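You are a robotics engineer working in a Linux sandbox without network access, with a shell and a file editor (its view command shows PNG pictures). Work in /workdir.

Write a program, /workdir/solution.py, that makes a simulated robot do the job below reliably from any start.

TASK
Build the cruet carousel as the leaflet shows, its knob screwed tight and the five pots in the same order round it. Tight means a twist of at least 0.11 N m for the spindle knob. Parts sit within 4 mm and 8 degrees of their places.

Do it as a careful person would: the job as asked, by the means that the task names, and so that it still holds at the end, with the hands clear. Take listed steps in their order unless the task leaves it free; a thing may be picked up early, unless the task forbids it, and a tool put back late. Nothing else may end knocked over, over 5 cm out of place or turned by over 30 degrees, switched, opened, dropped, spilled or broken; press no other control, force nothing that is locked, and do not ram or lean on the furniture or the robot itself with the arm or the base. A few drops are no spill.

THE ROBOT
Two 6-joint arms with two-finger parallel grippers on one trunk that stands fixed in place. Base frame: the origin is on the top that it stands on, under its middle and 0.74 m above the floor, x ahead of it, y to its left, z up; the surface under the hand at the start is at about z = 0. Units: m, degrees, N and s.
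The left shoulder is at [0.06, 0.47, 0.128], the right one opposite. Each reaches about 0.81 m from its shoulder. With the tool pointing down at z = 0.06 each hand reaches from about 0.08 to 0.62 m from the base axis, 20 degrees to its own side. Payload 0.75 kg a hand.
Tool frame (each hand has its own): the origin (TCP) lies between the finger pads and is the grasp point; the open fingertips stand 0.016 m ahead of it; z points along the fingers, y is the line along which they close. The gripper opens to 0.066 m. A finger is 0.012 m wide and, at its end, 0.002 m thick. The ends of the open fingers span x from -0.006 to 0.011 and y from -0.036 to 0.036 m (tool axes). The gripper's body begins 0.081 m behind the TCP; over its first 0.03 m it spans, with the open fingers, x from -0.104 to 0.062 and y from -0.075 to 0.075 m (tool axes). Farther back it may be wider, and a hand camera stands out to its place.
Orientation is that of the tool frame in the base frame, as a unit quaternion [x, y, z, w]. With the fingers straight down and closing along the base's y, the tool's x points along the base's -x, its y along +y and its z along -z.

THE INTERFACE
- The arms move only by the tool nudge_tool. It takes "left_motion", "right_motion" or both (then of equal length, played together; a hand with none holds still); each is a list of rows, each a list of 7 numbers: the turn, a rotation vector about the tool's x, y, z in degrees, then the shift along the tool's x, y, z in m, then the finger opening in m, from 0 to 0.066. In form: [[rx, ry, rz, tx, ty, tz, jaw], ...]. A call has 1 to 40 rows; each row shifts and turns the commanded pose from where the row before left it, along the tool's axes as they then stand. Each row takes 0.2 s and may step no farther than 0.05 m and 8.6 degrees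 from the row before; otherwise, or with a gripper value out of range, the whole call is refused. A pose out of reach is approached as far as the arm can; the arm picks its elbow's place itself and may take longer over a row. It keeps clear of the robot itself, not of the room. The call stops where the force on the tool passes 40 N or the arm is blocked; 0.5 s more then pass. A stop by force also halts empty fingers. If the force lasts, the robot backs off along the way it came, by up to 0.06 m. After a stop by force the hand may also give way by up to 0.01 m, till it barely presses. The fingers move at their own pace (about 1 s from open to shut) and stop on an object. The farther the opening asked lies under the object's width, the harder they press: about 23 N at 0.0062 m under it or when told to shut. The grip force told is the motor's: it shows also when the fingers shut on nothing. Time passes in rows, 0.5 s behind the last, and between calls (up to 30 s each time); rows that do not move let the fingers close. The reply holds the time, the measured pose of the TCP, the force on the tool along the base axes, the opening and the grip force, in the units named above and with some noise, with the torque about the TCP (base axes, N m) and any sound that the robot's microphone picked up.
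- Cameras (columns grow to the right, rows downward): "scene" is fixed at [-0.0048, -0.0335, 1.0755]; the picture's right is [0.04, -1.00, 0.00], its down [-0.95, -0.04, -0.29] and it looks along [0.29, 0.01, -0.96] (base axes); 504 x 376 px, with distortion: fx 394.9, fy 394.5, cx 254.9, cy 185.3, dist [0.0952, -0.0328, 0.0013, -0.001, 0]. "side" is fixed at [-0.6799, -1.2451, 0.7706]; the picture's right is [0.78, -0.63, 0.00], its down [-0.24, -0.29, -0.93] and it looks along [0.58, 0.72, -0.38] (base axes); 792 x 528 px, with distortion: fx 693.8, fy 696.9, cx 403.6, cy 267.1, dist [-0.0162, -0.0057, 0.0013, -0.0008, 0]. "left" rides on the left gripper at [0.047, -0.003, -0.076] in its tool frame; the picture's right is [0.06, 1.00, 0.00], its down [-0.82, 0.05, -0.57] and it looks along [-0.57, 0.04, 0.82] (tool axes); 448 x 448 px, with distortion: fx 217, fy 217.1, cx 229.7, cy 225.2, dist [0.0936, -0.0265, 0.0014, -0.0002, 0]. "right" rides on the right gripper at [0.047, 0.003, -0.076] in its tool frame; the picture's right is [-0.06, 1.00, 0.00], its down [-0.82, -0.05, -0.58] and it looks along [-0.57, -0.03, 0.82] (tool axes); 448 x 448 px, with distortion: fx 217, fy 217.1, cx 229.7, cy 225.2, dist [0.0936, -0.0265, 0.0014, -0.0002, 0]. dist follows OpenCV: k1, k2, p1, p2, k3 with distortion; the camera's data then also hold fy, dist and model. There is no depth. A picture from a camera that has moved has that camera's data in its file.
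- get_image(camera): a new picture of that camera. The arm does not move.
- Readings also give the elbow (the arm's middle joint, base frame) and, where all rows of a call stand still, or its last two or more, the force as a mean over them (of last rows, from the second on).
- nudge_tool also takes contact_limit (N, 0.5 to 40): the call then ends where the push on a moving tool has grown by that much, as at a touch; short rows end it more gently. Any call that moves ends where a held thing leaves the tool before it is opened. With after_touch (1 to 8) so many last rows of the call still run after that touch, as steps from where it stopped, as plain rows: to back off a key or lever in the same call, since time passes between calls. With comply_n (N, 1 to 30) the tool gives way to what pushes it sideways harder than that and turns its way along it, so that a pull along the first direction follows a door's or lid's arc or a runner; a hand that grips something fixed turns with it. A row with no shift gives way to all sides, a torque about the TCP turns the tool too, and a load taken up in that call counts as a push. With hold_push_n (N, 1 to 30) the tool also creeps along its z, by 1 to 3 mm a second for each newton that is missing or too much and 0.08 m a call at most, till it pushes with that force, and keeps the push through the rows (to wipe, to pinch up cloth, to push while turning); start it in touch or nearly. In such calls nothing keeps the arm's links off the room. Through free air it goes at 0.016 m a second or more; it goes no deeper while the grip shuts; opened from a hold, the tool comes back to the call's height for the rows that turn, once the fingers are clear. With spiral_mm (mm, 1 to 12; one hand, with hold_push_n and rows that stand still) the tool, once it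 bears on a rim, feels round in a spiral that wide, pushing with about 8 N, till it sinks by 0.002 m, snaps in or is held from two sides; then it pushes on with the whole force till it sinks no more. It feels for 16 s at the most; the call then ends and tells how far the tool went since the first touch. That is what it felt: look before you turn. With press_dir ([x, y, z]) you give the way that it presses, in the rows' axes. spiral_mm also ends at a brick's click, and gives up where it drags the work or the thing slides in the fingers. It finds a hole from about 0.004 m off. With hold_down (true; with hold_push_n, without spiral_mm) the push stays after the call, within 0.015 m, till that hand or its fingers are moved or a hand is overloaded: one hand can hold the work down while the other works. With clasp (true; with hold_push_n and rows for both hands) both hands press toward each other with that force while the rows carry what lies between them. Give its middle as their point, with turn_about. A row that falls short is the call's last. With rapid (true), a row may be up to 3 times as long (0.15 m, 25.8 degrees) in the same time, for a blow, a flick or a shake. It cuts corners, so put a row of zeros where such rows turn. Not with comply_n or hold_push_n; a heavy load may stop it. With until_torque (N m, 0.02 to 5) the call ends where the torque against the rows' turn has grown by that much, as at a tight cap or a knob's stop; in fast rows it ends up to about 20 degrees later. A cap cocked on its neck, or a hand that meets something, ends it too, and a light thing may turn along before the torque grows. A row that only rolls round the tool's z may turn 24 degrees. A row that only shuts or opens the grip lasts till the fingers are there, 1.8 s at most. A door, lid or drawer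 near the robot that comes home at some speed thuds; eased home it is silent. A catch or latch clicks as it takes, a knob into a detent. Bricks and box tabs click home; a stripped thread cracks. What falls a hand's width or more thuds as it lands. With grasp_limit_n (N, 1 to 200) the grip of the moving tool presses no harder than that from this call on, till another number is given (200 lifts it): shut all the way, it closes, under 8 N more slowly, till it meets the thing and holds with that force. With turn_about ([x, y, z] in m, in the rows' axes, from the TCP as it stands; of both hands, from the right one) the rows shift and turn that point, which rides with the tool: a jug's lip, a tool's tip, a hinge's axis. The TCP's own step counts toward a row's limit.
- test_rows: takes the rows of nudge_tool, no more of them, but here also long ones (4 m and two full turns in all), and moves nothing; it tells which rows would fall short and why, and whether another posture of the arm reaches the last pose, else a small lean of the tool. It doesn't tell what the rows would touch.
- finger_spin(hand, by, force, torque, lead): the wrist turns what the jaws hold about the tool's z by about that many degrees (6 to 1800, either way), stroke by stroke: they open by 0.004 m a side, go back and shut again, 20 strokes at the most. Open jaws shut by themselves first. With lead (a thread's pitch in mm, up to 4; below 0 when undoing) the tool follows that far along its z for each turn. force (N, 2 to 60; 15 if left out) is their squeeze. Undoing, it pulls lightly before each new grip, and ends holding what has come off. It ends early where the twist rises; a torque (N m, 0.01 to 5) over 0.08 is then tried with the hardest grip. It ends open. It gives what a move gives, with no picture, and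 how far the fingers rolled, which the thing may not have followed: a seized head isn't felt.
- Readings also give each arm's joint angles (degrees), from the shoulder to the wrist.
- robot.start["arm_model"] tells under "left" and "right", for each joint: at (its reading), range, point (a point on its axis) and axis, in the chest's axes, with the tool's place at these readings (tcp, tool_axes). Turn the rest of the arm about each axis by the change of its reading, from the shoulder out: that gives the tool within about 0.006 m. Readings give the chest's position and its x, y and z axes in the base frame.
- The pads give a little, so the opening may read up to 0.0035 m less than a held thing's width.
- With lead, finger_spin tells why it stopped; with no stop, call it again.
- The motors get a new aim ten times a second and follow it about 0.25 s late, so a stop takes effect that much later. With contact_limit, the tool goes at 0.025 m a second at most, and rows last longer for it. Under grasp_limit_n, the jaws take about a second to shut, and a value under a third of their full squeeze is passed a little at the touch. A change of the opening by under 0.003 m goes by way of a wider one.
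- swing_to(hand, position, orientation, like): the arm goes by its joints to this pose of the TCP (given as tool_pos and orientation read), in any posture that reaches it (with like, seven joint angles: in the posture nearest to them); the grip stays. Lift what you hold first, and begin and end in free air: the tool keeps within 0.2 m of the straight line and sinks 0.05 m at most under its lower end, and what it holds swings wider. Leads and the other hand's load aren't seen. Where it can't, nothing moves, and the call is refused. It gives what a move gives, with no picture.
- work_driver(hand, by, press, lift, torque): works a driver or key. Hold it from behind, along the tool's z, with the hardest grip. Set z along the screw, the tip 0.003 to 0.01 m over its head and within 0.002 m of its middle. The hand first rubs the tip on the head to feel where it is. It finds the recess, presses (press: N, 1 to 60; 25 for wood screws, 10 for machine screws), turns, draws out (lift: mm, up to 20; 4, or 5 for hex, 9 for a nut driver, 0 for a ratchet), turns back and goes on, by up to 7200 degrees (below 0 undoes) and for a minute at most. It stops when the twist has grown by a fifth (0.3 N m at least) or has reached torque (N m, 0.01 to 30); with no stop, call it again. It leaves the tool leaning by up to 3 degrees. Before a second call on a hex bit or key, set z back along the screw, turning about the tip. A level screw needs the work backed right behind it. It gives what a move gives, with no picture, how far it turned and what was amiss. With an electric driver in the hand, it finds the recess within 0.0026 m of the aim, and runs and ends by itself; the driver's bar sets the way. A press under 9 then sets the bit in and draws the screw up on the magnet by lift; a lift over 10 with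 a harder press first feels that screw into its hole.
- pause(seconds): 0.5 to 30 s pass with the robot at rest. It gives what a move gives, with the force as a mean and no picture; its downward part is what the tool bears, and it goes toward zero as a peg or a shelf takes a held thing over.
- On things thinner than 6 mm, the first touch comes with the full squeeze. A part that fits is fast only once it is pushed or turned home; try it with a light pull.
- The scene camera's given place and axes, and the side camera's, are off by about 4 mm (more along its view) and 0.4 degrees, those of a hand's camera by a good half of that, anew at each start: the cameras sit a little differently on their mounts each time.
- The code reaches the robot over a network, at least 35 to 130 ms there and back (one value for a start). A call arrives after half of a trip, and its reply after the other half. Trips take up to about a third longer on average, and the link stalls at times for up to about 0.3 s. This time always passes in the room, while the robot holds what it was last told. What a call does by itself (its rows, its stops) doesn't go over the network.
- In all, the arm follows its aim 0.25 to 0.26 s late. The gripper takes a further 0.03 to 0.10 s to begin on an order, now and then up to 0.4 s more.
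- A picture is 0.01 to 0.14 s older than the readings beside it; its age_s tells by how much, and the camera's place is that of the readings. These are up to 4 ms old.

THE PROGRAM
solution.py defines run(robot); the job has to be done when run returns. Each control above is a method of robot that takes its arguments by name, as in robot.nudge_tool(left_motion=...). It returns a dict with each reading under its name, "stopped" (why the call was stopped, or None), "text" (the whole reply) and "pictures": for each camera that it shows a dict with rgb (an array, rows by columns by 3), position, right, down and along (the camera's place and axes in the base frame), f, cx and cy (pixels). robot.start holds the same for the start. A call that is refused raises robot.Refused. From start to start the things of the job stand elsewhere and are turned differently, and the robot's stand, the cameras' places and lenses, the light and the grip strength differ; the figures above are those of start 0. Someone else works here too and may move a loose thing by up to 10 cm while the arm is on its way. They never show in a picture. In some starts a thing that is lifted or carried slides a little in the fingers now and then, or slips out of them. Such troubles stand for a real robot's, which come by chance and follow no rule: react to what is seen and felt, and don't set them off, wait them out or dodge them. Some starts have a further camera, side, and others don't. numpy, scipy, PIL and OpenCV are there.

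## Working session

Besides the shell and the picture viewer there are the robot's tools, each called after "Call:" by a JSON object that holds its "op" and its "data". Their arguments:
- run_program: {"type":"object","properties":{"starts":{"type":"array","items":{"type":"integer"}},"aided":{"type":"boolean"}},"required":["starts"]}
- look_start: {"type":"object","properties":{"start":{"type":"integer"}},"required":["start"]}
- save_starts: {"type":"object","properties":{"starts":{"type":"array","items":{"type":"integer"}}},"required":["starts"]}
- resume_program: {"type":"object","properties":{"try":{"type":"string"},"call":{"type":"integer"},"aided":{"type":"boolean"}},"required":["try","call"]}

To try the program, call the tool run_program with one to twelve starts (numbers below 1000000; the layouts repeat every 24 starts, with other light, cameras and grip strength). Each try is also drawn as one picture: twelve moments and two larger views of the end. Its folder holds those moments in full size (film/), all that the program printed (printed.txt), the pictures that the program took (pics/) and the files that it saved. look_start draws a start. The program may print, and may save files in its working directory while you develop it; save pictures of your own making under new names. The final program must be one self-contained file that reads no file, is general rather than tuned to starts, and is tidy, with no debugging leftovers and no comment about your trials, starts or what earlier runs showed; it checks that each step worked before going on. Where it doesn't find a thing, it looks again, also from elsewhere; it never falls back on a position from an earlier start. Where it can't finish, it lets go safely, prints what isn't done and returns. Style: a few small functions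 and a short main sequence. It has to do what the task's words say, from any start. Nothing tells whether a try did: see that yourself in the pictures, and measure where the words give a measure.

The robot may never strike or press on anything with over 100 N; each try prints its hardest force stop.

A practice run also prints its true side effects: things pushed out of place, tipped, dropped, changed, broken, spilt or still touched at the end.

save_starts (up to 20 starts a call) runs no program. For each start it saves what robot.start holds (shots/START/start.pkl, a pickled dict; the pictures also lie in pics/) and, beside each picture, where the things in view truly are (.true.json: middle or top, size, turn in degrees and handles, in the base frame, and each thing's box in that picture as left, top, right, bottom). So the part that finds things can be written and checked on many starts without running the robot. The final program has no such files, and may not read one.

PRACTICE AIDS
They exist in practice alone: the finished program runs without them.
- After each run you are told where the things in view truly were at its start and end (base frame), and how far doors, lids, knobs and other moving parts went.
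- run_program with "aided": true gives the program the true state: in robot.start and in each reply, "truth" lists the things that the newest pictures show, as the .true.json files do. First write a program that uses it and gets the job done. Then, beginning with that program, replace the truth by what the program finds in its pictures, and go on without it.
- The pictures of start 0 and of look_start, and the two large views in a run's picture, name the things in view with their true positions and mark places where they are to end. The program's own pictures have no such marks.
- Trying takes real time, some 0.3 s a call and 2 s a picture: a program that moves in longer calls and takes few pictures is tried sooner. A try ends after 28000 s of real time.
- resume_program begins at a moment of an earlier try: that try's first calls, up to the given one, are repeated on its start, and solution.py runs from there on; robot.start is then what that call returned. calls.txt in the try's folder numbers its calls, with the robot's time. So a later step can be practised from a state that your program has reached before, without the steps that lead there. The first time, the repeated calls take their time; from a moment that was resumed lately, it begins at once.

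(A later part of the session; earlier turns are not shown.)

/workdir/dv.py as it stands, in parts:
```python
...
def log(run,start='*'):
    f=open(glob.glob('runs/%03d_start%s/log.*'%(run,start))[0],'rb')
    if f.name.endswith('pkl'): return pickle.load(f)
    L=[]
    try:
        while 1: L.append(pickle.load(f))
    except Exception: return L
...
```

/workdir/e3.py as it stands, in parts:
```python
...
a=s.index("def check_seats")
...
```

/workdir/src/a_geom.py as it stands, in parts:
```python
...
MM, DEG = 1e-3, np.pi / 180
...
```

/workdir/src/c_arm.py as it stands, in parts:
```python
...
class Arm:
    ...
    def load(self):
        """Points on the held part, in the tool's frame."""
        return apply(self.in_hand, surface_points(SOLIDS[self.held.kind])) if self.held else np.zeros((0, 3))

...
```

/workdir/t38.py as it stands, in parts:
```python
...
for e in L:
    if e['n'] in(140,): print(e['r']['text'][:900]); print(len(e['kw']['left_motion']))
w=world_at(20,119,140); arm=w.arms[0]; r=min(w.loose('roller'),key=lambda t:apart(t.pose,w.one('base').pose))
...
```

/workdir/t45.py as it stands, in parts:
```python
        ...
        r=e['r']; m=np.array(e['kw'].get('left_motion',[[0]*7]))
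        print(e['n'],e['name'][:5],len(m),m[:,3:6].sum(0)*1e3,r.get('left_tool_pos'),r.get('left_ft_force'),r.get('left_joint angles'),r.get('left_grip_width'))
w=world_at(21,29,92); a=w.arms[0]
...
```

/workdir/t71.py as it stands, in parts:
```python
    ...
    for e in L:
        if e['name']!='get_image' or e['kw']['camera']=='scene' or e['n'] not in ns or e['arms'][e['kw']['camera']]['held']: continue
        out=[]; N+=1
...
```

View /workdir/v/c.png

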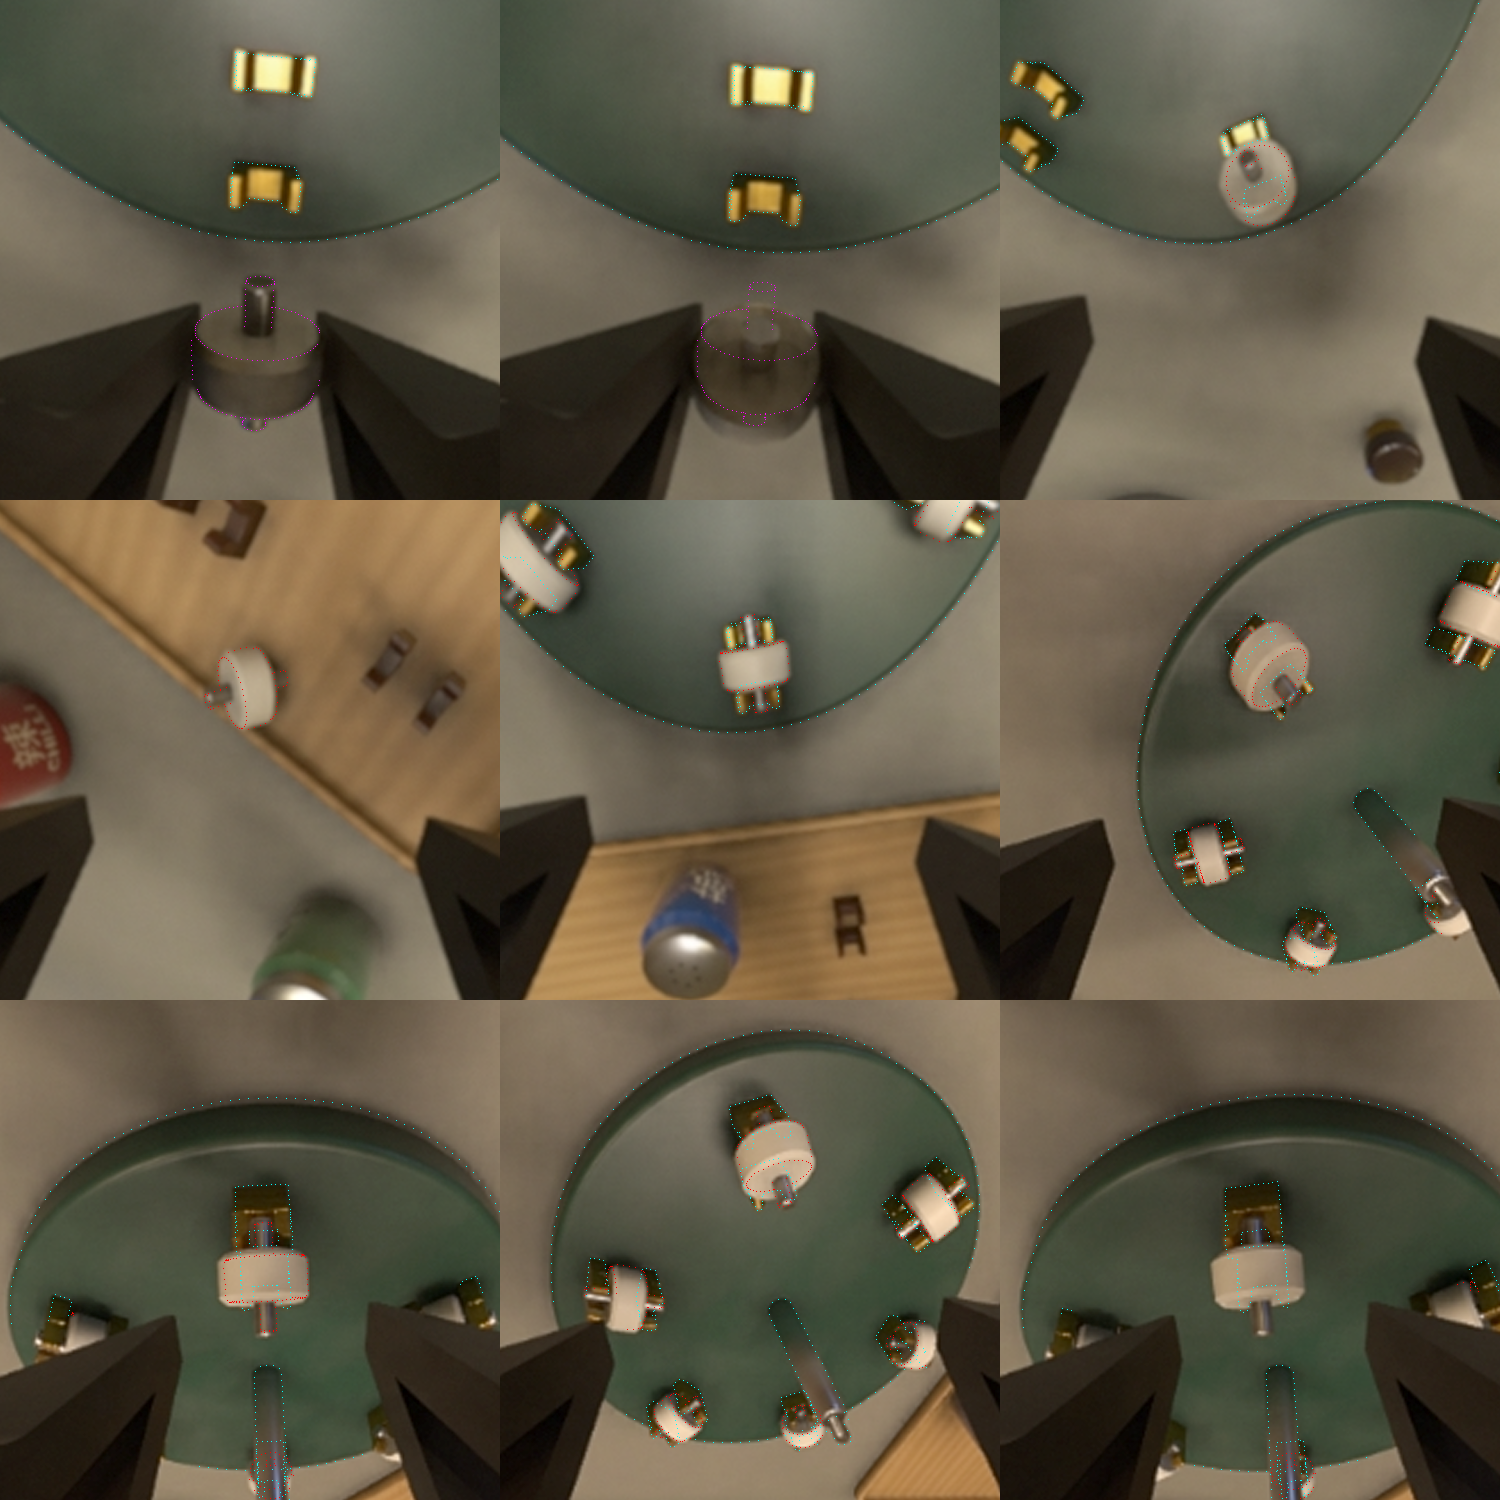

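```bash
cd /workdir; python - <<'EOF'
from wa import *
L=log(33,'178')
for n in list(range(126,152))+list(range(389,397)):
    e=L[n]; a=e['arms']['left']; p=L[n-1]
    if p['name']!='get_image': print(n,p['name'],len(p['kw'].get('left_motion',[])),'read',a['read']/DEG,'lag',(a['read']-a['aim'])/DEG,a['way'].astype(int),p['r']['left_ft_force'])
for f in sorted(glob.glob('runs/033_start178/ckpt_*'),key=lambda f:int(f.split('ckpt_')[1].split('_')[0]))[:8:2]:
    c=pickle.load(open(f,'rb')); print(f,c['arms'][0]['lag'][:,[0,2]].T/DEG)
print([ (e['n'],round((e['arms']['left']['read']-e['arms']['left']['aim'])[0]/DEG,2),int(e['arms']['left']['way'][0]),round(e['arms']['left']['read'][0]/DEG)) for p,e in zip(L[:140],L[1:]) if 'left_motion' in p['kw']].__repr__().replace('np.float64',''))
EOF
```

```text
126 nudge_tool 15 read [-42.32  30.79  64.32   0.59  73.47  -1.7 ] lag [ 2.62 -1.45  1.92  0.57 -0.41 -0.55] [-1  1 -1  1 -1 -1] [-8.0, 8.8, -1.6]
128 nudge_tool 3 read [-42.99  40.68  57.11  -0.5   81.32   0.5 ] lag [ 2.63 -1.35  2.3   0.59 -1.17 -0.67] [-1  1 -1 -1  1  1] [-13.6, 13.6, -2.6]
130 nudge_tool 4 read [-43.29  42.21  60.63  -0.7   76.68   0.8 ] lag [ 2.57 -1.31  1.27  0.68 -0.62 -0.34] [-1  1  1 -1 -1  1] [2.7, -1.7, 5.3]
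131 nudge_tool 1 read [-43.32  42.26  60.7   -0.91  76.42   0.8 ] lag [ 2.7  -1.25  1.34  0.47 -0.43 -0.34] [-1  1  1 -1 -1  1] [0.6, -0.8, 3.8]
132 nudge_tool 1 read [-43.32  42.36  60.83  -1.01  75.85   1.  ] lag [ 2.75 -1.15  1.47  0.43 -0.78 -0.14] [-1  1  1 -1  1  1] [-0.2, 0.1, 3.8]
133 nudge_tool 1 read [-43.37  42.41  60.82  -0.99  75.87   0.9 ] lag [ 2.71 -1.11  1.46  0.5  -0.67 -0.24] [-1  1  1 -1 -1 -1] [-4.9, 4.8, 1.6]
134 nudge_tool 3 read [-43.43  43.8   62.46  -1.11  73.     0.3 ] lag [ 2.7  -1.23  1.24  0.48 -0.73  0.12] [-1  1  1 -1 -1 -1] [2.7, -1.7, 4.1]
135 nudge_tool 1 read [-43.43  43.82  62.63  -1.01  72.97   0.3 ] lag [ 2.69 -1.21  1.41  0.58 -0.76  0.12] [-1 -1  1 -1 -1  1] [0.1, 1.0, 4.5]
136 nudge_tool 27 read [-73.19  39.24  59.13  -0.7   80.56  75.1 ] lag [ 2.06  1.98  0.65  0.97 -0.28 -0.58] [-1 -1  1 -1 -1  1] [5.9, -20.1, 1.0]
138 nudge_tool 6 read [-69.3   38.33  63.91  -0.6   76.85  79.7 ] lag [ 1.96  1.63  1.1   1.18 -0.52 -0.92] [-1 -1  1 -1 -1  1] [6.7, -19.2, -0.4]
139 nudge_tool 1 read [-69.29  38.29  64.04  -0.7   76.19  80.  ] lag [ 2.34  1.59  1.22  1.02 -0.71 -0.62] [-1 -1  1 -1 -1  1] [6.9, -17.1, -0.8]
140 nudge_tool 1 read [-69.41  38.26  64.05  -0.7   76.16  79.9 ] lag [ 2.41  1.56  1.23  0.99 -0.74 -0.72] [-1 -1  1 -1  1  1] [3.5, -7.9, -4.0]
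141 nudge_tool 1 read [-69.53  38.22  64.06  -0.71  76.2   80.  ] lag [ 2.4   1.52  1.25  0.97 -0.65 -0.62] [-1  1  1 -1 -1  1] [3.3, -7.6, -3.0]
142 nudge_tool 5 read [-69.94  39.03  65.63  -0.88  73.66  80.2 ] lag [ 2.   -1.93  0.77  0.98 -0.12 -0.7 ] [ 1  1  1 -1 -1  1] [-0.4, -1.2, 16.1]
143 nudge_tool 4 read [-69.8   39.06  65.64  -1.2   73.66  80.5 ] lag [ 1.5  -2.17  0.79  0.74  0.12 -0.51] [-1  1 -1 -1  1 -1] [-6.4, 6.4, 14.7]
144 nudge_tool 7 read [-72.88  39.42  59.39  -0.89  80.34  76.1 ] lag [ 2.33 -1.05  2.51  1.09 -1.35 -0.41] [-1  1 -1 -1  1 -1] [-5.3, 19.3, -2.2]
146 nudge_tool 6 read [-68.97  38.07  63.38  -0.99  77.69  79.2 ] lag [ 2.03  1.66  1.14  1.01 -0.51 -0.95] [-1 -1  1 -1 -1  1] [7.0, -17.9, -0.6]
147 nudge_tool 1 read [-68.97  38.02  63.43  -0.99  77.66  79.2 ] lag [ 2.26  1.62  1.18  1.01 -0.29 -0.95] [-1 -1  1 -1 -1  1] [1.9, -7.9, -2.3]
148 nudge_tool 1 read [-69.1   38.    63.44  -1.    77.08  79.4 ] lag [ 2.3   1.6   1.19  1.   -0.66 -0.75] [-1 -1  1 -1  1  1] [7.9, -19.5, -0.4]
149 nudge_tool 1 read [-69.21  37.93  63.7   -1.    76.94  79.4 ] lag [ 2.29  1.52  1.46  1.   -1.06 -0.75] [-1  1  1 -1 -1  1] [7.7, -18.9, -0.9]
150 nudge_tool 4 read [-69.63  38.99  65.71  -1.21  73.86  79.7 ] lag [ 1.9  -1.58  1.22  0.83 -0.7  -0.72] [-1  1  1 -1 -1  1] [-2.3, -3.2, 9.7]
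151 nudge_tool 1 read [-69.64  38.98  65.73  -1.21  73.88  79.7 ] lag [ 1.89 -1.59  1.24  0.83 -0.68 -0.72] [-1 -1 -1 -1  1  1] [-2.4, 5.1, -1.4]
389 nudge_tool 32 read [-79.54  46.42  47.81  17.39  93.16  69.9 ] lag [ 2.11 -0.5   0.72  0.81  0.01 -0.73] [-1  1  1 -1 -1 -1] [1.1, -2.8, 3.9]
391 nudge_tool 6 read [-79.71  46.13  53.77  24.21  89.61  69.5 ] lag [ 1.94  1.98  0.76  0.57 -0.04 -0.96] [ 1 -1  1  1 -1 -1] [3.4, -21.2, -0.6]
392 nudge_tool 1 read [-79.64  46.06  53.84  24.38  89.57  69.5 ] lag [ 2.02  1.91  0.83  0.44 -0.01 -0.96] [ 1 -1  1  1 -1 -1] [2.5, -14.9, -2.2]
393 nudge_tool 1 read [-79.64  46.04  53.9   24.89  89.44  69.4 ] lag [ 2.02  1.89  0.89  0.72 -0.08 -1.06] [ 1 -1  1  1 -1 -1] [2.7, -15.5, -0.9]
394 nudge_tool 1 read [-79.64  46.02  53.9   24.89  89.45  69.4 ] lag [ 2.06  1.87  0.89  0.49 -0.07 -1.06] [ 1  1  1 -1 -1 -1] [3.5, -17.3, -2.0]
395 nudge_tool 5 read [-79.67  46.73  55.4   25.42  87.44  68.1 ] lag [ 1.8  -1.34  0.19  1.34  0.98 -0.72] [ 1  1  1 -1 -1 -1] [-2.5, -3.8, 17.5]
396 nudge_tool 5 read [-79.52  46.68  56.12  25.8   86.78  67.7 ] lag [ 1.9  -1.7   0.58  1.87  0.68 -1.15] [-1  1 -1 -1  1 -1] [-1.7, 4.3, 15.7]
runs/033_start178/ckpt_106_roller.pkl [[ 1.53 -0.47  0.37 -0.7  -0.15  0.32]
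 [-0.14 -1.25 -0.62 -0.68 -0.31 -0.12]]
runs/033_start178/ckpt_154_roller.pkl [[ 1.88 -0.73  0.72 -0.31 -0.42  0.07]
 [-0.12 -1.08 -0.64 -0.79 -0.29 -0.27]]
runs/033_start178/ckpt_158_roller.pkl [[ 1.87 -0.71  0.71 -0.18 -0.42 -0.06]
 [-0.07 -1.08 -0.65 -0.71 -0.29 -0.27]]
runs/033_start178/ckpt_179_roller.pkl [[ 2.02 -0.83  0.55  0.11 -0.41 -0.21]
 [-0.03 -0.9  -0.65 -0.45 -0.29 -0.24]]
[(3, (-0.2), 0, -22), (6, (-0.44), 1, 0), (21, (0.27), -1, -60), (23, (0.12), -1, -63), (25, (0.0), 1, -61), (27, (-0.11), 1, -60), (29, (-0.54), 1, -1), (38, (0.57), -1, -53), (40, (-0.18), 1, -7), (42, (0.15), -1, -8), (44, (0.38), -1, -87), (46, (-0.24), 1, -34), (48, (-0.26), 1, -23), (50, (-0.23), 1, -19), (52, (0.97), 1, -17), (54, (0.09), 0, -21), (56, (2.59), -1, -22), (58, (5.39), 1, 5), (60, (4.72), -1, 3), (62, (2.87), -1, -17), (64, (4.33), 1, 3), (92, (2.84), -1, -26), (94, (2.89), 1, -8), (96, (3.23), 1, 11), (98, (3.1), -1, -21), (100, (1.28), -1, -116), (102, (0.89), 1, -104), (104, (1.3), 1, -68), (106, (1.13), -1, -114), (108, (4.51), 1, 3), (127, (2.62), -1, -42), (129, (2.63), -1, -43), (131, (2.57), -1, -43), (132, (2.7), -1, -43), (133, (2.75), -1, -43), (134, (2.71), -1, -43), (135, (2.7), -1, -43), (136, (2.69), -1, -43), (137, (2.06), -1, -73), (139, (1.96), -1, -69), (140, (2.34), -1, -69), (141, (2.41), -1, -69)]
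```

```bash
cd /workdir && ls src && wc -l src/* && cat src/c_arm.py
```

```text
a_geom.py
b_parts.py
c_arm.py
d_plan.py
e_see.py
f_find.py
g_look.py
h_job.py
x_log.py
y_aided.py
   139 src/a_geom.py
   169 src/b_parts.py
   188 src/c_arm.py
   388 src/d_plan.py
   375 src/e_see.py
   317 src/f_find.py
   274 src/g_look.py
   387 src/h_job.py
    57 src/x_log.py
    53 src/y_aided.py
  2347 total


# ---------------------------------------------------------------- moving an arm

# A soft joint comes to rest beside its aim by a + b * lever + way * (c + d * |lever|) + e * lever degrees, where way
# is the sign of its last motion and e stands for the load. These are first guesses; each move refines them.
LAG = np.array([[0, 0, -0.17, 0, 0], [0.45, 2.5, -0.42, -1.7, 0], [0.15, 0, -0.55, 0, 0],
                [0, 0, -0.18, 0, 0], [0.15, 0, -0.25, 0, 0], [0, 0, -0.25, 0, 0]]) * DEG
LAG_DOUBT = np.array([[0.05, 0, 0.08, 0, 0], [0.3, 1.2, 0.2, 0.8, 1.5], [0.3, 1.0, 0.2, 0.5, 1.5],
                      [0.1, 0.5, 0.1, 0, 1.5], [0.15, 1.0, 0.1, 0, 1.5], [0.1, 0, 0.1, 0, 0]]) * DEG
LAG_SCATTER = np.array([0.07, 0.2, 0.3, 0.15, 0.25, 0.2]) * DEG
# What the readings may be off by: six joint angles, the sag of shoulder and elbow, the camera's mount, the shoulder's place.
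ERROR_DOUBT = np.r_[np.array([2.5] * 6 + [1.0] * 2 + [0.3] * 3) * DEG, np.array([2, 2, 2, 12, 9, 1.5]) * MM]
WIDE = 0.066
PARKED = np.array([0, -22, 75, 0, 105, 0]) * DEG


def lag_terms(q, way):
    lever = levers(q)
    return np.stack([np.ones_like(lever), lever, way, way * np.abs(lever), lever], -1)


def true_joints(q, errors):
    return q + errors[:6] + levers(q) * np.r_[0, errors[6:8], 0, 0, 0]


class Arm:
    """One arm, with what is known of its readings' errors and of its joints' friction."""

    def __init__(self, robot, side):
        self.robot, self.side = robot, side
        self.errors, self.sightings = np.zeros(len(ERROR_DOUBT)), []
        self.lag, self.lag_doubt = LAG.copy(), LAG_DOUBT[:, None] ** 2 * np.eye(5)
        self.way, self.jaw = np.zeros(6), WIDE
        self.carry(None)
        self.take(robot.start)
        self.lose_aim()
        self.mount = inv(tool_at(SHOULDER[side], self.read)) @ camera_pose(robot.start['pictures'][side])

    def take(self, reply):
        """Notes the readings; the rounded joint angles are refined by the tool's position."""
        q = np.array(reply[self.side + '_joint angles'])[[0, 1, 3, 4, 5, 6]] * READING_SIGN[self.side] * DEG
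        places = tool_at(SHOULDER[self.side], q + np.vstack([np.zeros(6), 1e-5 * np.eye(6)]))[:, :3, 3]
        slope = (places[1:] - places[0]).T / 1e-5
        miss = reply[self.side + '_tool_pos'] - places[0]
        self.read = q + slope.T @ np.linalg.solve(slope @ slope.T + 0.01 * np.eye(3), miss)
        self.width, self.reply = reply[self.side + '_grip_width'], reply

    @property
    def shoulder(self):
        return SHOULDER[self.side] + self.errors[14:]

    @property
    def q(self):
        return true_joints(self.read, self.errors)

    @property
    def tool(self):
        return tool_at(self.shoulder, self.q)

    @property
    def load(self):
        """Points on the held part, in the tool's frame."""
        return apply(self.in_hand, surface_points(SOLIDS[self.held.kind])) if self.held else np.zeros((0, 3))

    def lose_aim(self):
        """After a stop the commanded pose is only roughly known."""
        self.aim, self.aim_known = self.read.copy(), False
        self.way, self.turned_at = np.zeros(6), self.read.copy()

    def expected_lag(self, q):
        return np.sum(self.lag * lag_terms(q, self.way), 1)

    def restore_aim(self):
        """In free air: commands the present pose anew, so that rows start from a known pose."""
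        if not self.aim_known:
            self.lose_aim()
            self.aim = self.read - self.expected_lag(self.read)
            pose = tool_at(SHOULDER[self.side], self.aim)
            try:
                self.take(self.robot.swing_to(hand=self.side, position=pose[:3, 3].tolist(),
                                              orientation=Rotation.from_matrix(pose[:3, :3]).as_quat().tolist()))
                self.aim_known = True
            except self.robot.Refused:      # too near the robot itself; the next move will try again
                self.lose_aim()

    def nudge(self, rows, **options):
        self.take(self.robot.nudge_tool(**{self.side + '_motion': np.asarray(rows).tolist()}, **options))
        return self.reply

    def aims_along(self, path):
        """The joint aims that carry the soft joints along the path. A joint that hardly moves keeps its present lag."""
        aims, farthest = [], self.read
        surplus = self.read - self.aim - self.expected_lag(self.read)
        for q in 2 * path - self.errors[:6] - true_joints(path - self.errors[:6], self.errors):
            turns = ((q - farthest) * self.way <= 0) & (np.abs(q - farthest) > LAG_SCATTER / 2)
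            self.way = np.where(turns, np.sign(q - farthest), self.way)
            self.turned_at = np.where(turns, farthest, self.turned_at)
            farthest = np.where((q - farthest) * self.way > 0, q, farthest)
            surplus = np.where(turns, 0, surplus)
            aims.append(q - self.expected_lag(q) - surplus * np.exp(-np.abs(q - self.read) / (0.6 * DEG)))
        return aims

    def rows_through(self, aims):
        poses = [tool_at(self.shoulder, self.aim)]
        for a, b in zip([self.aim] + aims, aims):
            change = difference(tool_at(self.shoulder, b), poses[-1])
            count = int(max(norm(change[:3]) / (8.2 * DEG), norm(change[3:]) / 0.047)) + 1
            poses += list(tool_at(self.shoulder, np.linspace(a, b, count + 1)[1:]))
        steps = inv(poses[:-1]) @ poses[1:]
        return np.c_[Rotation.from_matrix(steps[:, :3, :3]).as_rotvec(degrees=True), steps[:, :3, 3],
                     np.full(len(steps), self.jaw)]

    def relax(self):
        """Puts the aim in the middle of the joints' friction, so that the tool stays where it is when the wrist shakes it."""
        self.lose_aim()
        self.restore_aim()

    def follow(self, path, touching=False, **options):
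        """Moves through the joint angles of the path, one row for each."""
        aims = self.aims_along(np.reshape(path, (-1, 6)))
        rows = self.rows_through(aims)
        for first in range(0, len(rows), 40):
            reply = self.nudge(rows[first:first + 40], **options)
            if reply['stopped'] or 'out of reach' in reply['text']:
                self.lose_aim()
                raise Failed(f"the {self.side} arm was stopped: {reply['stopped'] or 'out of reach'}")
        self.aim = aims[-1]
        if self.aim_known and not touching:
            self.learn_lag()

    def learn_lag(self):
        """One Kalman step for the lag of each joint that has run some way."""
        terms, misses = lag_terms(self.read, self.way), self.read - self.aim - self.expected_lag(self.read)
        for j in np.flatnonzero((self.read - self.turned_at) * self.way > 0.7 * DEG):
            doubt = self.lag_doubt[j] + np.diag(LAG_DOUBT[j] ** 2) / 200
            gain = doubt @ terms[j] / (terms[j] @ doubt @ terms[j] + LAG_SCATTER[j] ** 2)
            self.lag[j] += gain * misses[j]
            self.lag_doubt[j] = doubt - np.outer(gain, terms[j] @ doubt)

    def carry(self, thing, in_hand=None):
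        """Notes a new load, or none; its share of the lag is learnt afresh."""
        self.held, self.in_hand = thing, in_hand
        self.lag[:, 4] = self.lag_doubt[:, 4] = self.lag_doubt[:, :, 4] = 0
        if thing:
            self.lag_doubt[:, 4, 4] = (LAG_DOUBT[:, 4] * WEIGHT.get(thing.kind, 0)) ** 2

    def set_jaw(self, opening):
        self.jaw = opening
        self.nudge([[0] * 6 + [opening]])

    def roll(self, angle, step, **options):
        """Turns the wrist alone, in rows of at most the given step."""
        count = int(abs(angle) / step) + 1
        reply = self.nudge([[0, 0, angle / count / DEG, 0, 0, 0, self.jaw]] * count, **options)
        self.aim[5] += angle
        if reply['stopped']:
            self.lose_aim()
        return reply

    def press(self, force, **options):
        """Lets the tool creep straight down till it pushes with the force."""
        self.nudge([[0] * 6 + [self.jaw]] * 2, hold_push_n=force, press_dir=(-self.tool[Z, :3]).tolist(), **options)
        self.lose_aim()

    def line(self, goal, step=0.012):
        """Joint angles along the straight way from here to the goal pose, ending gently."""
        change = difference(goal, self.tool)
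        count = int(max(norm(change[3:]), 0.1 * norm(change[:3])) / step) + 2
        share = 1 - np.linspace(1, 0, count + 1)[1:, None] ** 1.5
        return self.reaching(moved(self.tool, share * change))

    def reaching(self, poses):
        """Joint angles for the tool's poses, as far as the arm stretches."""
        q = joints_for(self.shoulder, poses, stretch=True)
        if np.isnan(q).any():
            raise Failed(f'the {self.side} arm does not reach')
        return q

    def trim(self, goal, within):
        """Takes out what is left of the level offset from the goal, by the waist and the wrist alone."""
        light = np.eye(6)[[0, 3, 4]]
        for _ in range(3):
            miss = (goal - self.tool)[:2, 3]
            if norm(miss) < within:
                break
            slope = (tool_at(self.shoulder, self.q + 1e-5 * light) - self.tool)[:, :2, 3].T / 1e-5
            self.follow(self.q + 0.8 * np.linalg.pinv(slope) @ miss @ light, touching=True)
```

```bash
cd /workdir && cat src/h_job.py
```

```text
# ---------------------------------------------------------------- handling

NEAR = 0.025
THREAD = 2160 * DEG     # the knob's turn from the top of the stud to its seat
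PITCH = 1 * MM
STROKE = 145 * DEG      # the wrist turns so far to either side
KNOB_OPENING = 0.047
TIGHT = 0.16            # N m; well over the 0.11 asked for, since the reading is rough


def reach_for(arm, goal):
    """Brings the open hand from above to the pose of a grip."""
    near = tool_at(arm.shoulder, arm.reaching(goal @ shift(z=-NEAR)))
    arm.follow(arm.line(near))
    arm.trim(near, 2.5 * MM)
    limit = np.interp(arm.q[2] / DEG, (55, 75), (36, 20))       # friction shows the more, the straighter the elbow
    arm.follow(arm.line(goal), touching=True, contact_limit=float(limit))
    note('pick error', difference(arm.tool, goal))


def pick(world, choice):
    arm, grip, thing = choice.arm, choice.grip, choice.thing
    arm.jaw = grip.opening
    travel(world, arm, arm.reaching(choice.pick @ shift(z=-BACK_OFF)))
    confirm(world, look(arm), thing, trusted=True)
    picks = turned_poses(thing.kind, thing.pose) @ grip.pose
    changes = difference(picks, choice.pick)
    best = np.argmin(norm(changes[:, :3], axis=1))
    note('pick change', changes[best])
    if norm(changes[best, :3]) > 15 * DEG or norm(changes[best, 3:]) > 0.009:
        raise Failed(f'the {thing.kind} has been moved')
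    reach_for(arm, picks[best])
    if (arm.tool - picks[best])[Z, 3] > 3.5 * MM:       # the fingertips may stand on the table
        arm.follow(arm.line(shift(z=1 * MM) @ arm.tool), touching=True)
    arm.set_jaw(0)
    note('width', arm.width)
    if not -4 * MM < arm.width - grip.width < 2.5 * MM:
        let_go(arm, grip.opening)
        world.troubled.add(thing.kind)
        raise Failed(f'the grip on the {thing.kind} did not take')
    in_hand = inv(arm.tool) @ thing.pose
    arm.carry(thing, shift(y=-in_hand[Y, 3]) @ in_hand)


def let_go(arm, opening):
    """Opens the fingers and draws the hand back along them."""
    if arm.held:
        arm.held.pose = arm.tool @ arm.in_hand
    arm.set_jaw(opening)
    arm.carry(None)
    arm.follow(arm.line(arm.tool @ shift(z=-BACK_OFF), 0.02))


def lookout(world, arm, goal):
    """A posture above the goal; if there is room, to one side, so that the held part does not hide its seat."""
    aside = np.array({'platter': [0], 'lid': [0.05, 0.035, 0.018, 0]}.get(arm.held.kind, [0.035, 0.018, 0]))
    height = hover_height(arm.held.kind) + (0.032 if arm.held.kind in POTS else 0.016)
    poses = shift(*-np.outer(goal[:2, X], aside), height) @ goal
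    q = joints_for(arm.shoulder, poses, stretch=True)
    room = world.gaps(arm, q, arm.width, arm.load) - norm(tool_at(arm.shoulder, q) - poses, axis=(1, 2))
    return q[np.argmax(np.minimum(np.nan_to_num(room, nan=-9), 0.008) + aside / 100)]


def bring_over(world, arm, seats):
    """Lifts the held part, brings it over one of the seats and looks at both. Gives the tool's pose for the seat."""
    thing, goal = arm.held, None
    lift = arm.line(shift(z=0.03) @ arm.tool)
    for _ in range(4):
        planned, grip = goal, Grip(inv(arm.in_hand), arm.width + 2 * MM, WIDE, 0, (0, 3, 6, 9))
        cost, seat, goal = best_put(world, arm, thing, grip, seats, planned)
        if not np.isfinite(cost):
            raise Failed(f'the {thing.kind} does not go to its place as it is held')
        if planned is not None and np.all(np.abs(difference(goal, planned)) < [0.2] * 3 + [0.012] * 3):
            hover = shift(z=hover_height(thing.kind)) @ goal
            arm.follow(arm.line(hover, 0.008))
            note('before trim', difference(arm.tool, hover))
            if (arm.tool - hover)[Z, 3] < 7 * MM:       # else the part has slid and stands on something
                arm.trim(goal, 1 * MM)
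                note('hover error', difference(arm.tool, hover))
                return goal
            lift = arm.line(shift(z=0.03) @ arm.tool)
        travel(world, arm, lookout(world, arm, goal), lift)
        lift, seats = lift[:0], [seat]
        check_hold(world, arm, seat.holder)
    raise Failed(f'the {thing.kind} or its place keeps moving')


def set_down(world, arm, goal):
    """Lowers the held part; gives by how much it stays too high."""
    arm.follow(arm.line(shift(z=-1 * MM) @ goal, 0.008), touching=True)
    note('put error', difference(arm.tool, goal))
    if (arm.tool - goal)[Z, 3] > 3 * MM:
        arm.follow(arm.line(shift(z=-3 * MM) @ goal, 0.004), touching=True)
        note('put again', difference(arm.tool, goal))
    return (arm.tool - goal)[Z, 3]


def put(world, arm, seats):
    """Takes the held part to one of the seats and lets it go; where it does not go down, it is aimed anew."""
    for allowed in (3 * MM, 3.5 * MM, 7 * MM):
        if set_down(world, arm, bring_over(world, arm, seats)) < allowed:
            return release(arm)
    raise Failed(f'the {arm.held.kind} does not go down into its place')


def slide_on(world, arm, seats):
    """Lowers the platter down the spindle; where it hangs, it feels for the bore."""
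    goal = bring_over(world, arm, seats)
    arm.follow(arm.line(shift(z=0.044) @ goal, 0.005), touching=True)
    note('touch', difference(arm.tool, goal))
    for _ in range(3):
        before = arm.tool
        arm.press(5, spiral_mm=3)
        note('end', difference(arm.tool, goal))
        if (arm.tool - goal)[Z, 3] < 0.012:
            return release(arm)
        if (before - arm.tool)[Z, 3] < 5 * MM:
            break
    arm.follow(arm.line(shift(z=hover_height('platter')) @ goal, 0.008))
    raise Lost(world.one('base'))


def set_on_stud(world, arm, seats):
    """Lowers the knob onto the stud; where it hangs, it feels for the bore."""
    if set_down(world, arm, bring_over(world, arm, seats)) > 2.5 * MM:
        arm.press(5, spiral_mm=3)
    release(arm)


def find_knob(world, view, knob):
    """Finds the knob on its stud, and with it the carousel's place."""
    pose = shift(z=-min(world.screwed, THREAD) / (2 * np.pi) * PITCH) @ knob.seat.pose
    score, found = fit_near(view, SHAPES['knob'], pose[None], 0.012, 1 * DEG)
    note('knob', score, difference(found, pose))
    if score < 0.4:
        knob.troubles += 1
        if knob.troubles > 3 and world.screwed < STROKE:
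            knob.seat = None
        raise Lost(world.one('platter'))
    world.slide(knob.seat.holder, shift(*(found - pose)[:2, 3]) @ knob.seat.holder.pose)


def knob_grip(arm, knob, tool):
    """The pose nearest to the tool's for turning the knob from above; it leans only at the end of the arm's reach."""
    place = knob.seat.pose[:3, 3] + 21 * MM * UP
    outward = (place - arm.shoulder) * (1, 1, 0)
    lean = np.clip((norm(outward) - 0.53) / HAND, 0, 0.15)
    pose = moved(tool, np.r_[turn_between(tool[:3, Z], lean * outward / norm(outward) - UP), 0, 0, 0])
    pose[:3, 3] = place
    return pose


def reach_knob(world, knob):
    """Brings an open hand round the knob on its stud. Gives that arm."""
    arm = world.nearest_arm(knob.middle)
    x, y, _ = knob.middle - arm.shoulder
    goal, arm.jaw = knob_grip(arm, knob, rot(Z, np.arctan2(y, x)) @ DOWN), KNOB_OPENING
    park(world, world.other(arm))
    travel(world, arm, arm.reaching(goal @ shift(z=-BACK_OFF)))
    view = look(arm)
    refit(world, view, knob.seat.holder)
    find_knob(world, view, knob)
    reach_for(arm, knob_grip(arm, knob, goal))
    arm.relax()
    return arm


def regrip(world, arm, knob):
    """Turns the open hand back, centres it on the knob and shuts it."""
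    arm.restore_aim()
    arm.roll(-STROKE - arm.q[5], 23 * DEG)
    find_knob(world, look(arm), knob)
    goal = knob_grip(arm, knob, arm.tool)
    for _ in range(3):
        miss = difference(goal, arm.tool)
        if norm(miss[:3]) > 2 * DEG or norm(miss[3:]) > 4 * MM:
            arm.follow(arm.line(goal), touching=True)
            arm.relax()
    arm.trim(goal, 1 * MM)
    note('centred', difference(arm.tool, goal))
    arm.set_jaw(0)
    return arm.width > 0.023


def twist(arm):
    return -np.dot(arm.reply[arm.side + '_torque'], arm.tool[:3, Z])


def twist_tight(arm, idle):
    """Turns on slowly while the knob resists; True once the twist is high enough."""
    twists = []
    while arm.q[5] < STROKE + 15 * DEG and (len(twists) < 4 or 0.03 < np.mean(twists[-4:]) < TIGHT):
        arm.roll(2.5 * DEG, 3 * DEG)
        twists.append(twist(arm) - idle)
    note('twist', idle, list(np.round(twists, 2).tolist()))
    return len(twists) >= 4 and np.mean(twists[-4:]) >= TIGHT


def tighten(world, knob):
    """Screws the knob down stroke by stroke. A high twist before the thread's end counts only if the next grip finds it too."""
    arm, idle, resisted = reach_knob(world, knob), [0.04], False
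    for _ in range(16):
        if not regrip(world, arm, knob):
            break
        start, near_end = arm.q[5], world.screwed + 2 * STROKE > THREAD - 60 * DEG
        stopped = resisted or arm.roll(STROKE - start, 10 * DEG, until_torque=0.05 if near_end else 0.1)['stopped']
        note('stroke', arm.q[5] / DEG, twist(arm), arm.width, (arm.tool[:3, 3] - knob.pose[:3, 3]) / MM, world.screwed / DEG)
        if not stopped:
            idle.append(twist(arm))
        resisted, before = bool(stopped) and twist_tight(arm, np.median(idle)), resisted
        world.screwed += arm.q[5] - start
        world.tight = resisted and (before or world.screwed > 0.95 * THREAD)
        arm.set_jaw(KNOB_OPENING)
        if world.tight:
            knob.seat.local = shift(z=-THREAD / (2 * np.pi) * PITCH) @ knob.seat.local
            break
    let_go(arm, KNOB_OPENING)
    knob.pose = knob.seat.pose
    if not world.tight:
        raise Lost(world.one('platter'))


def release(arm):
    let_go(arm, min(arm.width + 0.013, WIDE))


def free_hand(world, arm):
    """After trouble: sets aside what the hand still holds, or notes that it has fallen."""
    thing = arm.held
    if thing:
        arm.set_jaw(0)
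    if thing and arm.width < 2 * MM:
        place = (arm.tool @ arm.in_hand)[:3, 3] * (1, 1, 0)
        arm.carry(None)
        world.troubled.add(thing.kind)
        thing.pose = shift(*place + floor_at(world, place) * UP) @ resting_poses(thing.kind)[0][0]
    elif thing:
        back = [Seat(None, thing.pose)] * int(apart(thing.pose, world.one('base').pose) > 0.14)
        put(world, arm, back if thing.kind == 'platter' else back + free_spots(world, thing))


# ---------------------------------------------------------------- the job

STEPS = 'roller', 'platter', 'knob', 'vinegar', 'soy', 'pepper', 'salt', 'chilli', 'lid'      # the leaflet's order
FITTING = {'platter': slide_on, 'knob': set_on_stud}
COVERS = {'platter': 'roller', 'lid': 'chilli'}      # what a part hides is checked once more before it goes on
SETBACKS = 30           # so much trouble in all ends the work
PATIENCE = 2400         # and so do so many seconds


def seats_for(world, thing):
    """The free seats for a part; the farther from the arm that brings the rollers, the sooner a fork is taken."""
    kind, base, platter, shoulder = thing.kind, world.one('base'), world.one('platter'), shift(*SHOULDER['left'])
    if kind == 'roller':
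        seats = [seat for seat in fork_seats(base)
                 if not any(other is not thing and apart(other.pose, seat.pose) < 0.03 for other in world.all('roller'))]
        if not seats:
            raise Failed('no fork is free')
        farthest = max(apart(seat.pose, shoulder) for seat in seats)
        return [replace(seat, cost=40 * (farthest - apart(seat.pose, shoulder))) for seat in seats]
    if kind in POTS:
        return [Seat(platter, rot(Z, -around(5)[POTS.index(kind)]) @ first_ring(world).local)]
    holder, height = {'platter': (base, PLATTER_HEIGHT), 'knob': (platter, STUD_HEIGHT - PLATTER_HEIGHT),
                      'lid': (world.fitted('chilli'), LID_HEIGHT)}[kind]
    return [Seat(holder, shift(z=height * MM))]


def first_ring(world):
    """The vinegar's ring. The cruets come first, so they get the rings farthest from the arm that brings the pots."""
    rings = ring_seats(world.one('platter'))
    for k, kind in enumerate(POTS):
        if world.fitted(kind):
            return Seat(None, rot(Z, around(5)[k]) @ world.fitted(kind).seat.local)
    reach = np.array([apart(ring.pose, shift(*SHOULDER['left'])) for ring in rings])
    return rings[np.argmax(reach + np.roll(reach, -1))]


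def next_part(world, kind):
    """The loose part of that kind to work on: one that lies on the base, else one that is surely there."""
    if not world.loose(kind):
        search_for(world, kind)
    return min(world.loose(kind), key=lambda thing: (
        thing.troubles, apart(thing.pose, world.one('base').pose) > 0.1, -min(thing.sightings, 2), thing.pose[Y, 3]))


def advance(world, thing):
    """Makes one move toward fitting the part: to its seat, to a better place, or of what is in its way."""
    if thing.troubles:
        confirm(world, look_at(world, world.nearest_arm(thing.middle), thing.middle, 0.24), thing)
    rough = next_move(world, thing, seats_for(world, thing))
    if thing.kind in COVERS:
        check_seats(world, rough.arm, [COVERS[thing.kind]])
    near = joints_for(rough.arm.shoulder, rough.pick)
    confirm(world, look_at(world, rough.arm, rough.thing.middle, 0.26 if thing.kind == 'platter' else 0.19, near), rough.thing)
    seats = seats_for(world, thing)
    choice = next_move(world, thing, seats)
    note('choice', choice.thing.kind, choice.arm.side, choice.cost, choice.grip.width, np.arccos(-choice.pick[Z, Z]) / DEG, choice.seat in seats)
    if (choice.arm, choice.thing) != (rough.arm, rough.thing):
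        return
    pick(world, choice)
    if choice.seat not in seats:
        return put(world, choice.arm, [choice.seat])
    FITTING.get(thing.kind, put)(world, choice.arm, [choice.seat])
    thing.seat, thing.pose = choice.seat, choice.seat.pose
    check_seat(world, choice.arm, thing)
    if not world.wanted(thing.kind):
        world.things = [other for other in world.things if other not in world.loose(thing.kind)]


def get_bearings(world):
    """Finds the things and learns the arms' errors; where that goes wrong, it begins anew."""
    for tries_left in (2, 1, 0):
        try:
            survey(world)
            for arm in world.arms[::-1]:
                learn_errors(world, arm)
            return sweep(world, PAINTS, 0.32)
        except (Failed, world.robot.Refused):
            note('TROUBLE at first', traceback.format_exc()[-300:])
            if not tries_left:
                raise


def steps_left(world):
    return [kind for kind in STEPS if world.wanted(kind) or kind == 'knob' and not world.tight]


def assemble(world):
    """Works on the first step that is not done, till a last look shows that all are."""
    setbacks, lost = 0, None
    while world.clock < PATIENCE:
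        to_do, thing = steps_left(world), None
        checkpoint(world, '%d_%s' % (Spy.calls, (to_do + ['end'])[0]))
        try:
            for arm in world.arms:
                free_hand(world, arm)
            if lost:
                refind(world, lost)
                lost = None
            if not to_do:
                return check_seats(world, world.arms[0], POTS[:-1] + ('lid',))
            if world.wanted(to_do[0]):
                thing = next_part(world, to_do[0])
                advance(world, thing)
            else:
                tighten(world, world.fitted('knob'))
        except (Failed, world.robot.Refused) as trouble:
            note('TROUBLE', trouble)
            setbacks, lost = setbacks + 1, getattr(trouble, 'thing', lost)
            if thing:
                thing.troubles += 1
            if setbacks > SETBACKS or isinstance(trouble, Stuck):
                raise
    raise Failed('the work does not get on')


def lay_down(world, arm):
    """Sets aside what the hand still holds; failing that, lowers it where it is and lets go."""
    try:
        free_hand(world, arm)
    except Failed:
        if arm.held:
            for _ in range(3):
                arm.press(3)
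            release(arm)


def stand_clear(world):
    for arm in world.arms:
        try:
            lay_down(world, arm)
            park(world, arm)
        except (Failed, world.robot.Refused) as trouble:
            print(f'The {arm.side} arm is not parked: {trouble}.')


def run(robot):
    world = World(robot)
    try:
        get_bearings(world)
        assemble(world)
        print('The carousel is built.')
    except (Failed, robot.Refused) as trouble:
        print(f"Giving up: {trouble}. Not done: {', '.join(steps_left(world)) or 'the last check'}.")
    stand_clear(world)
```

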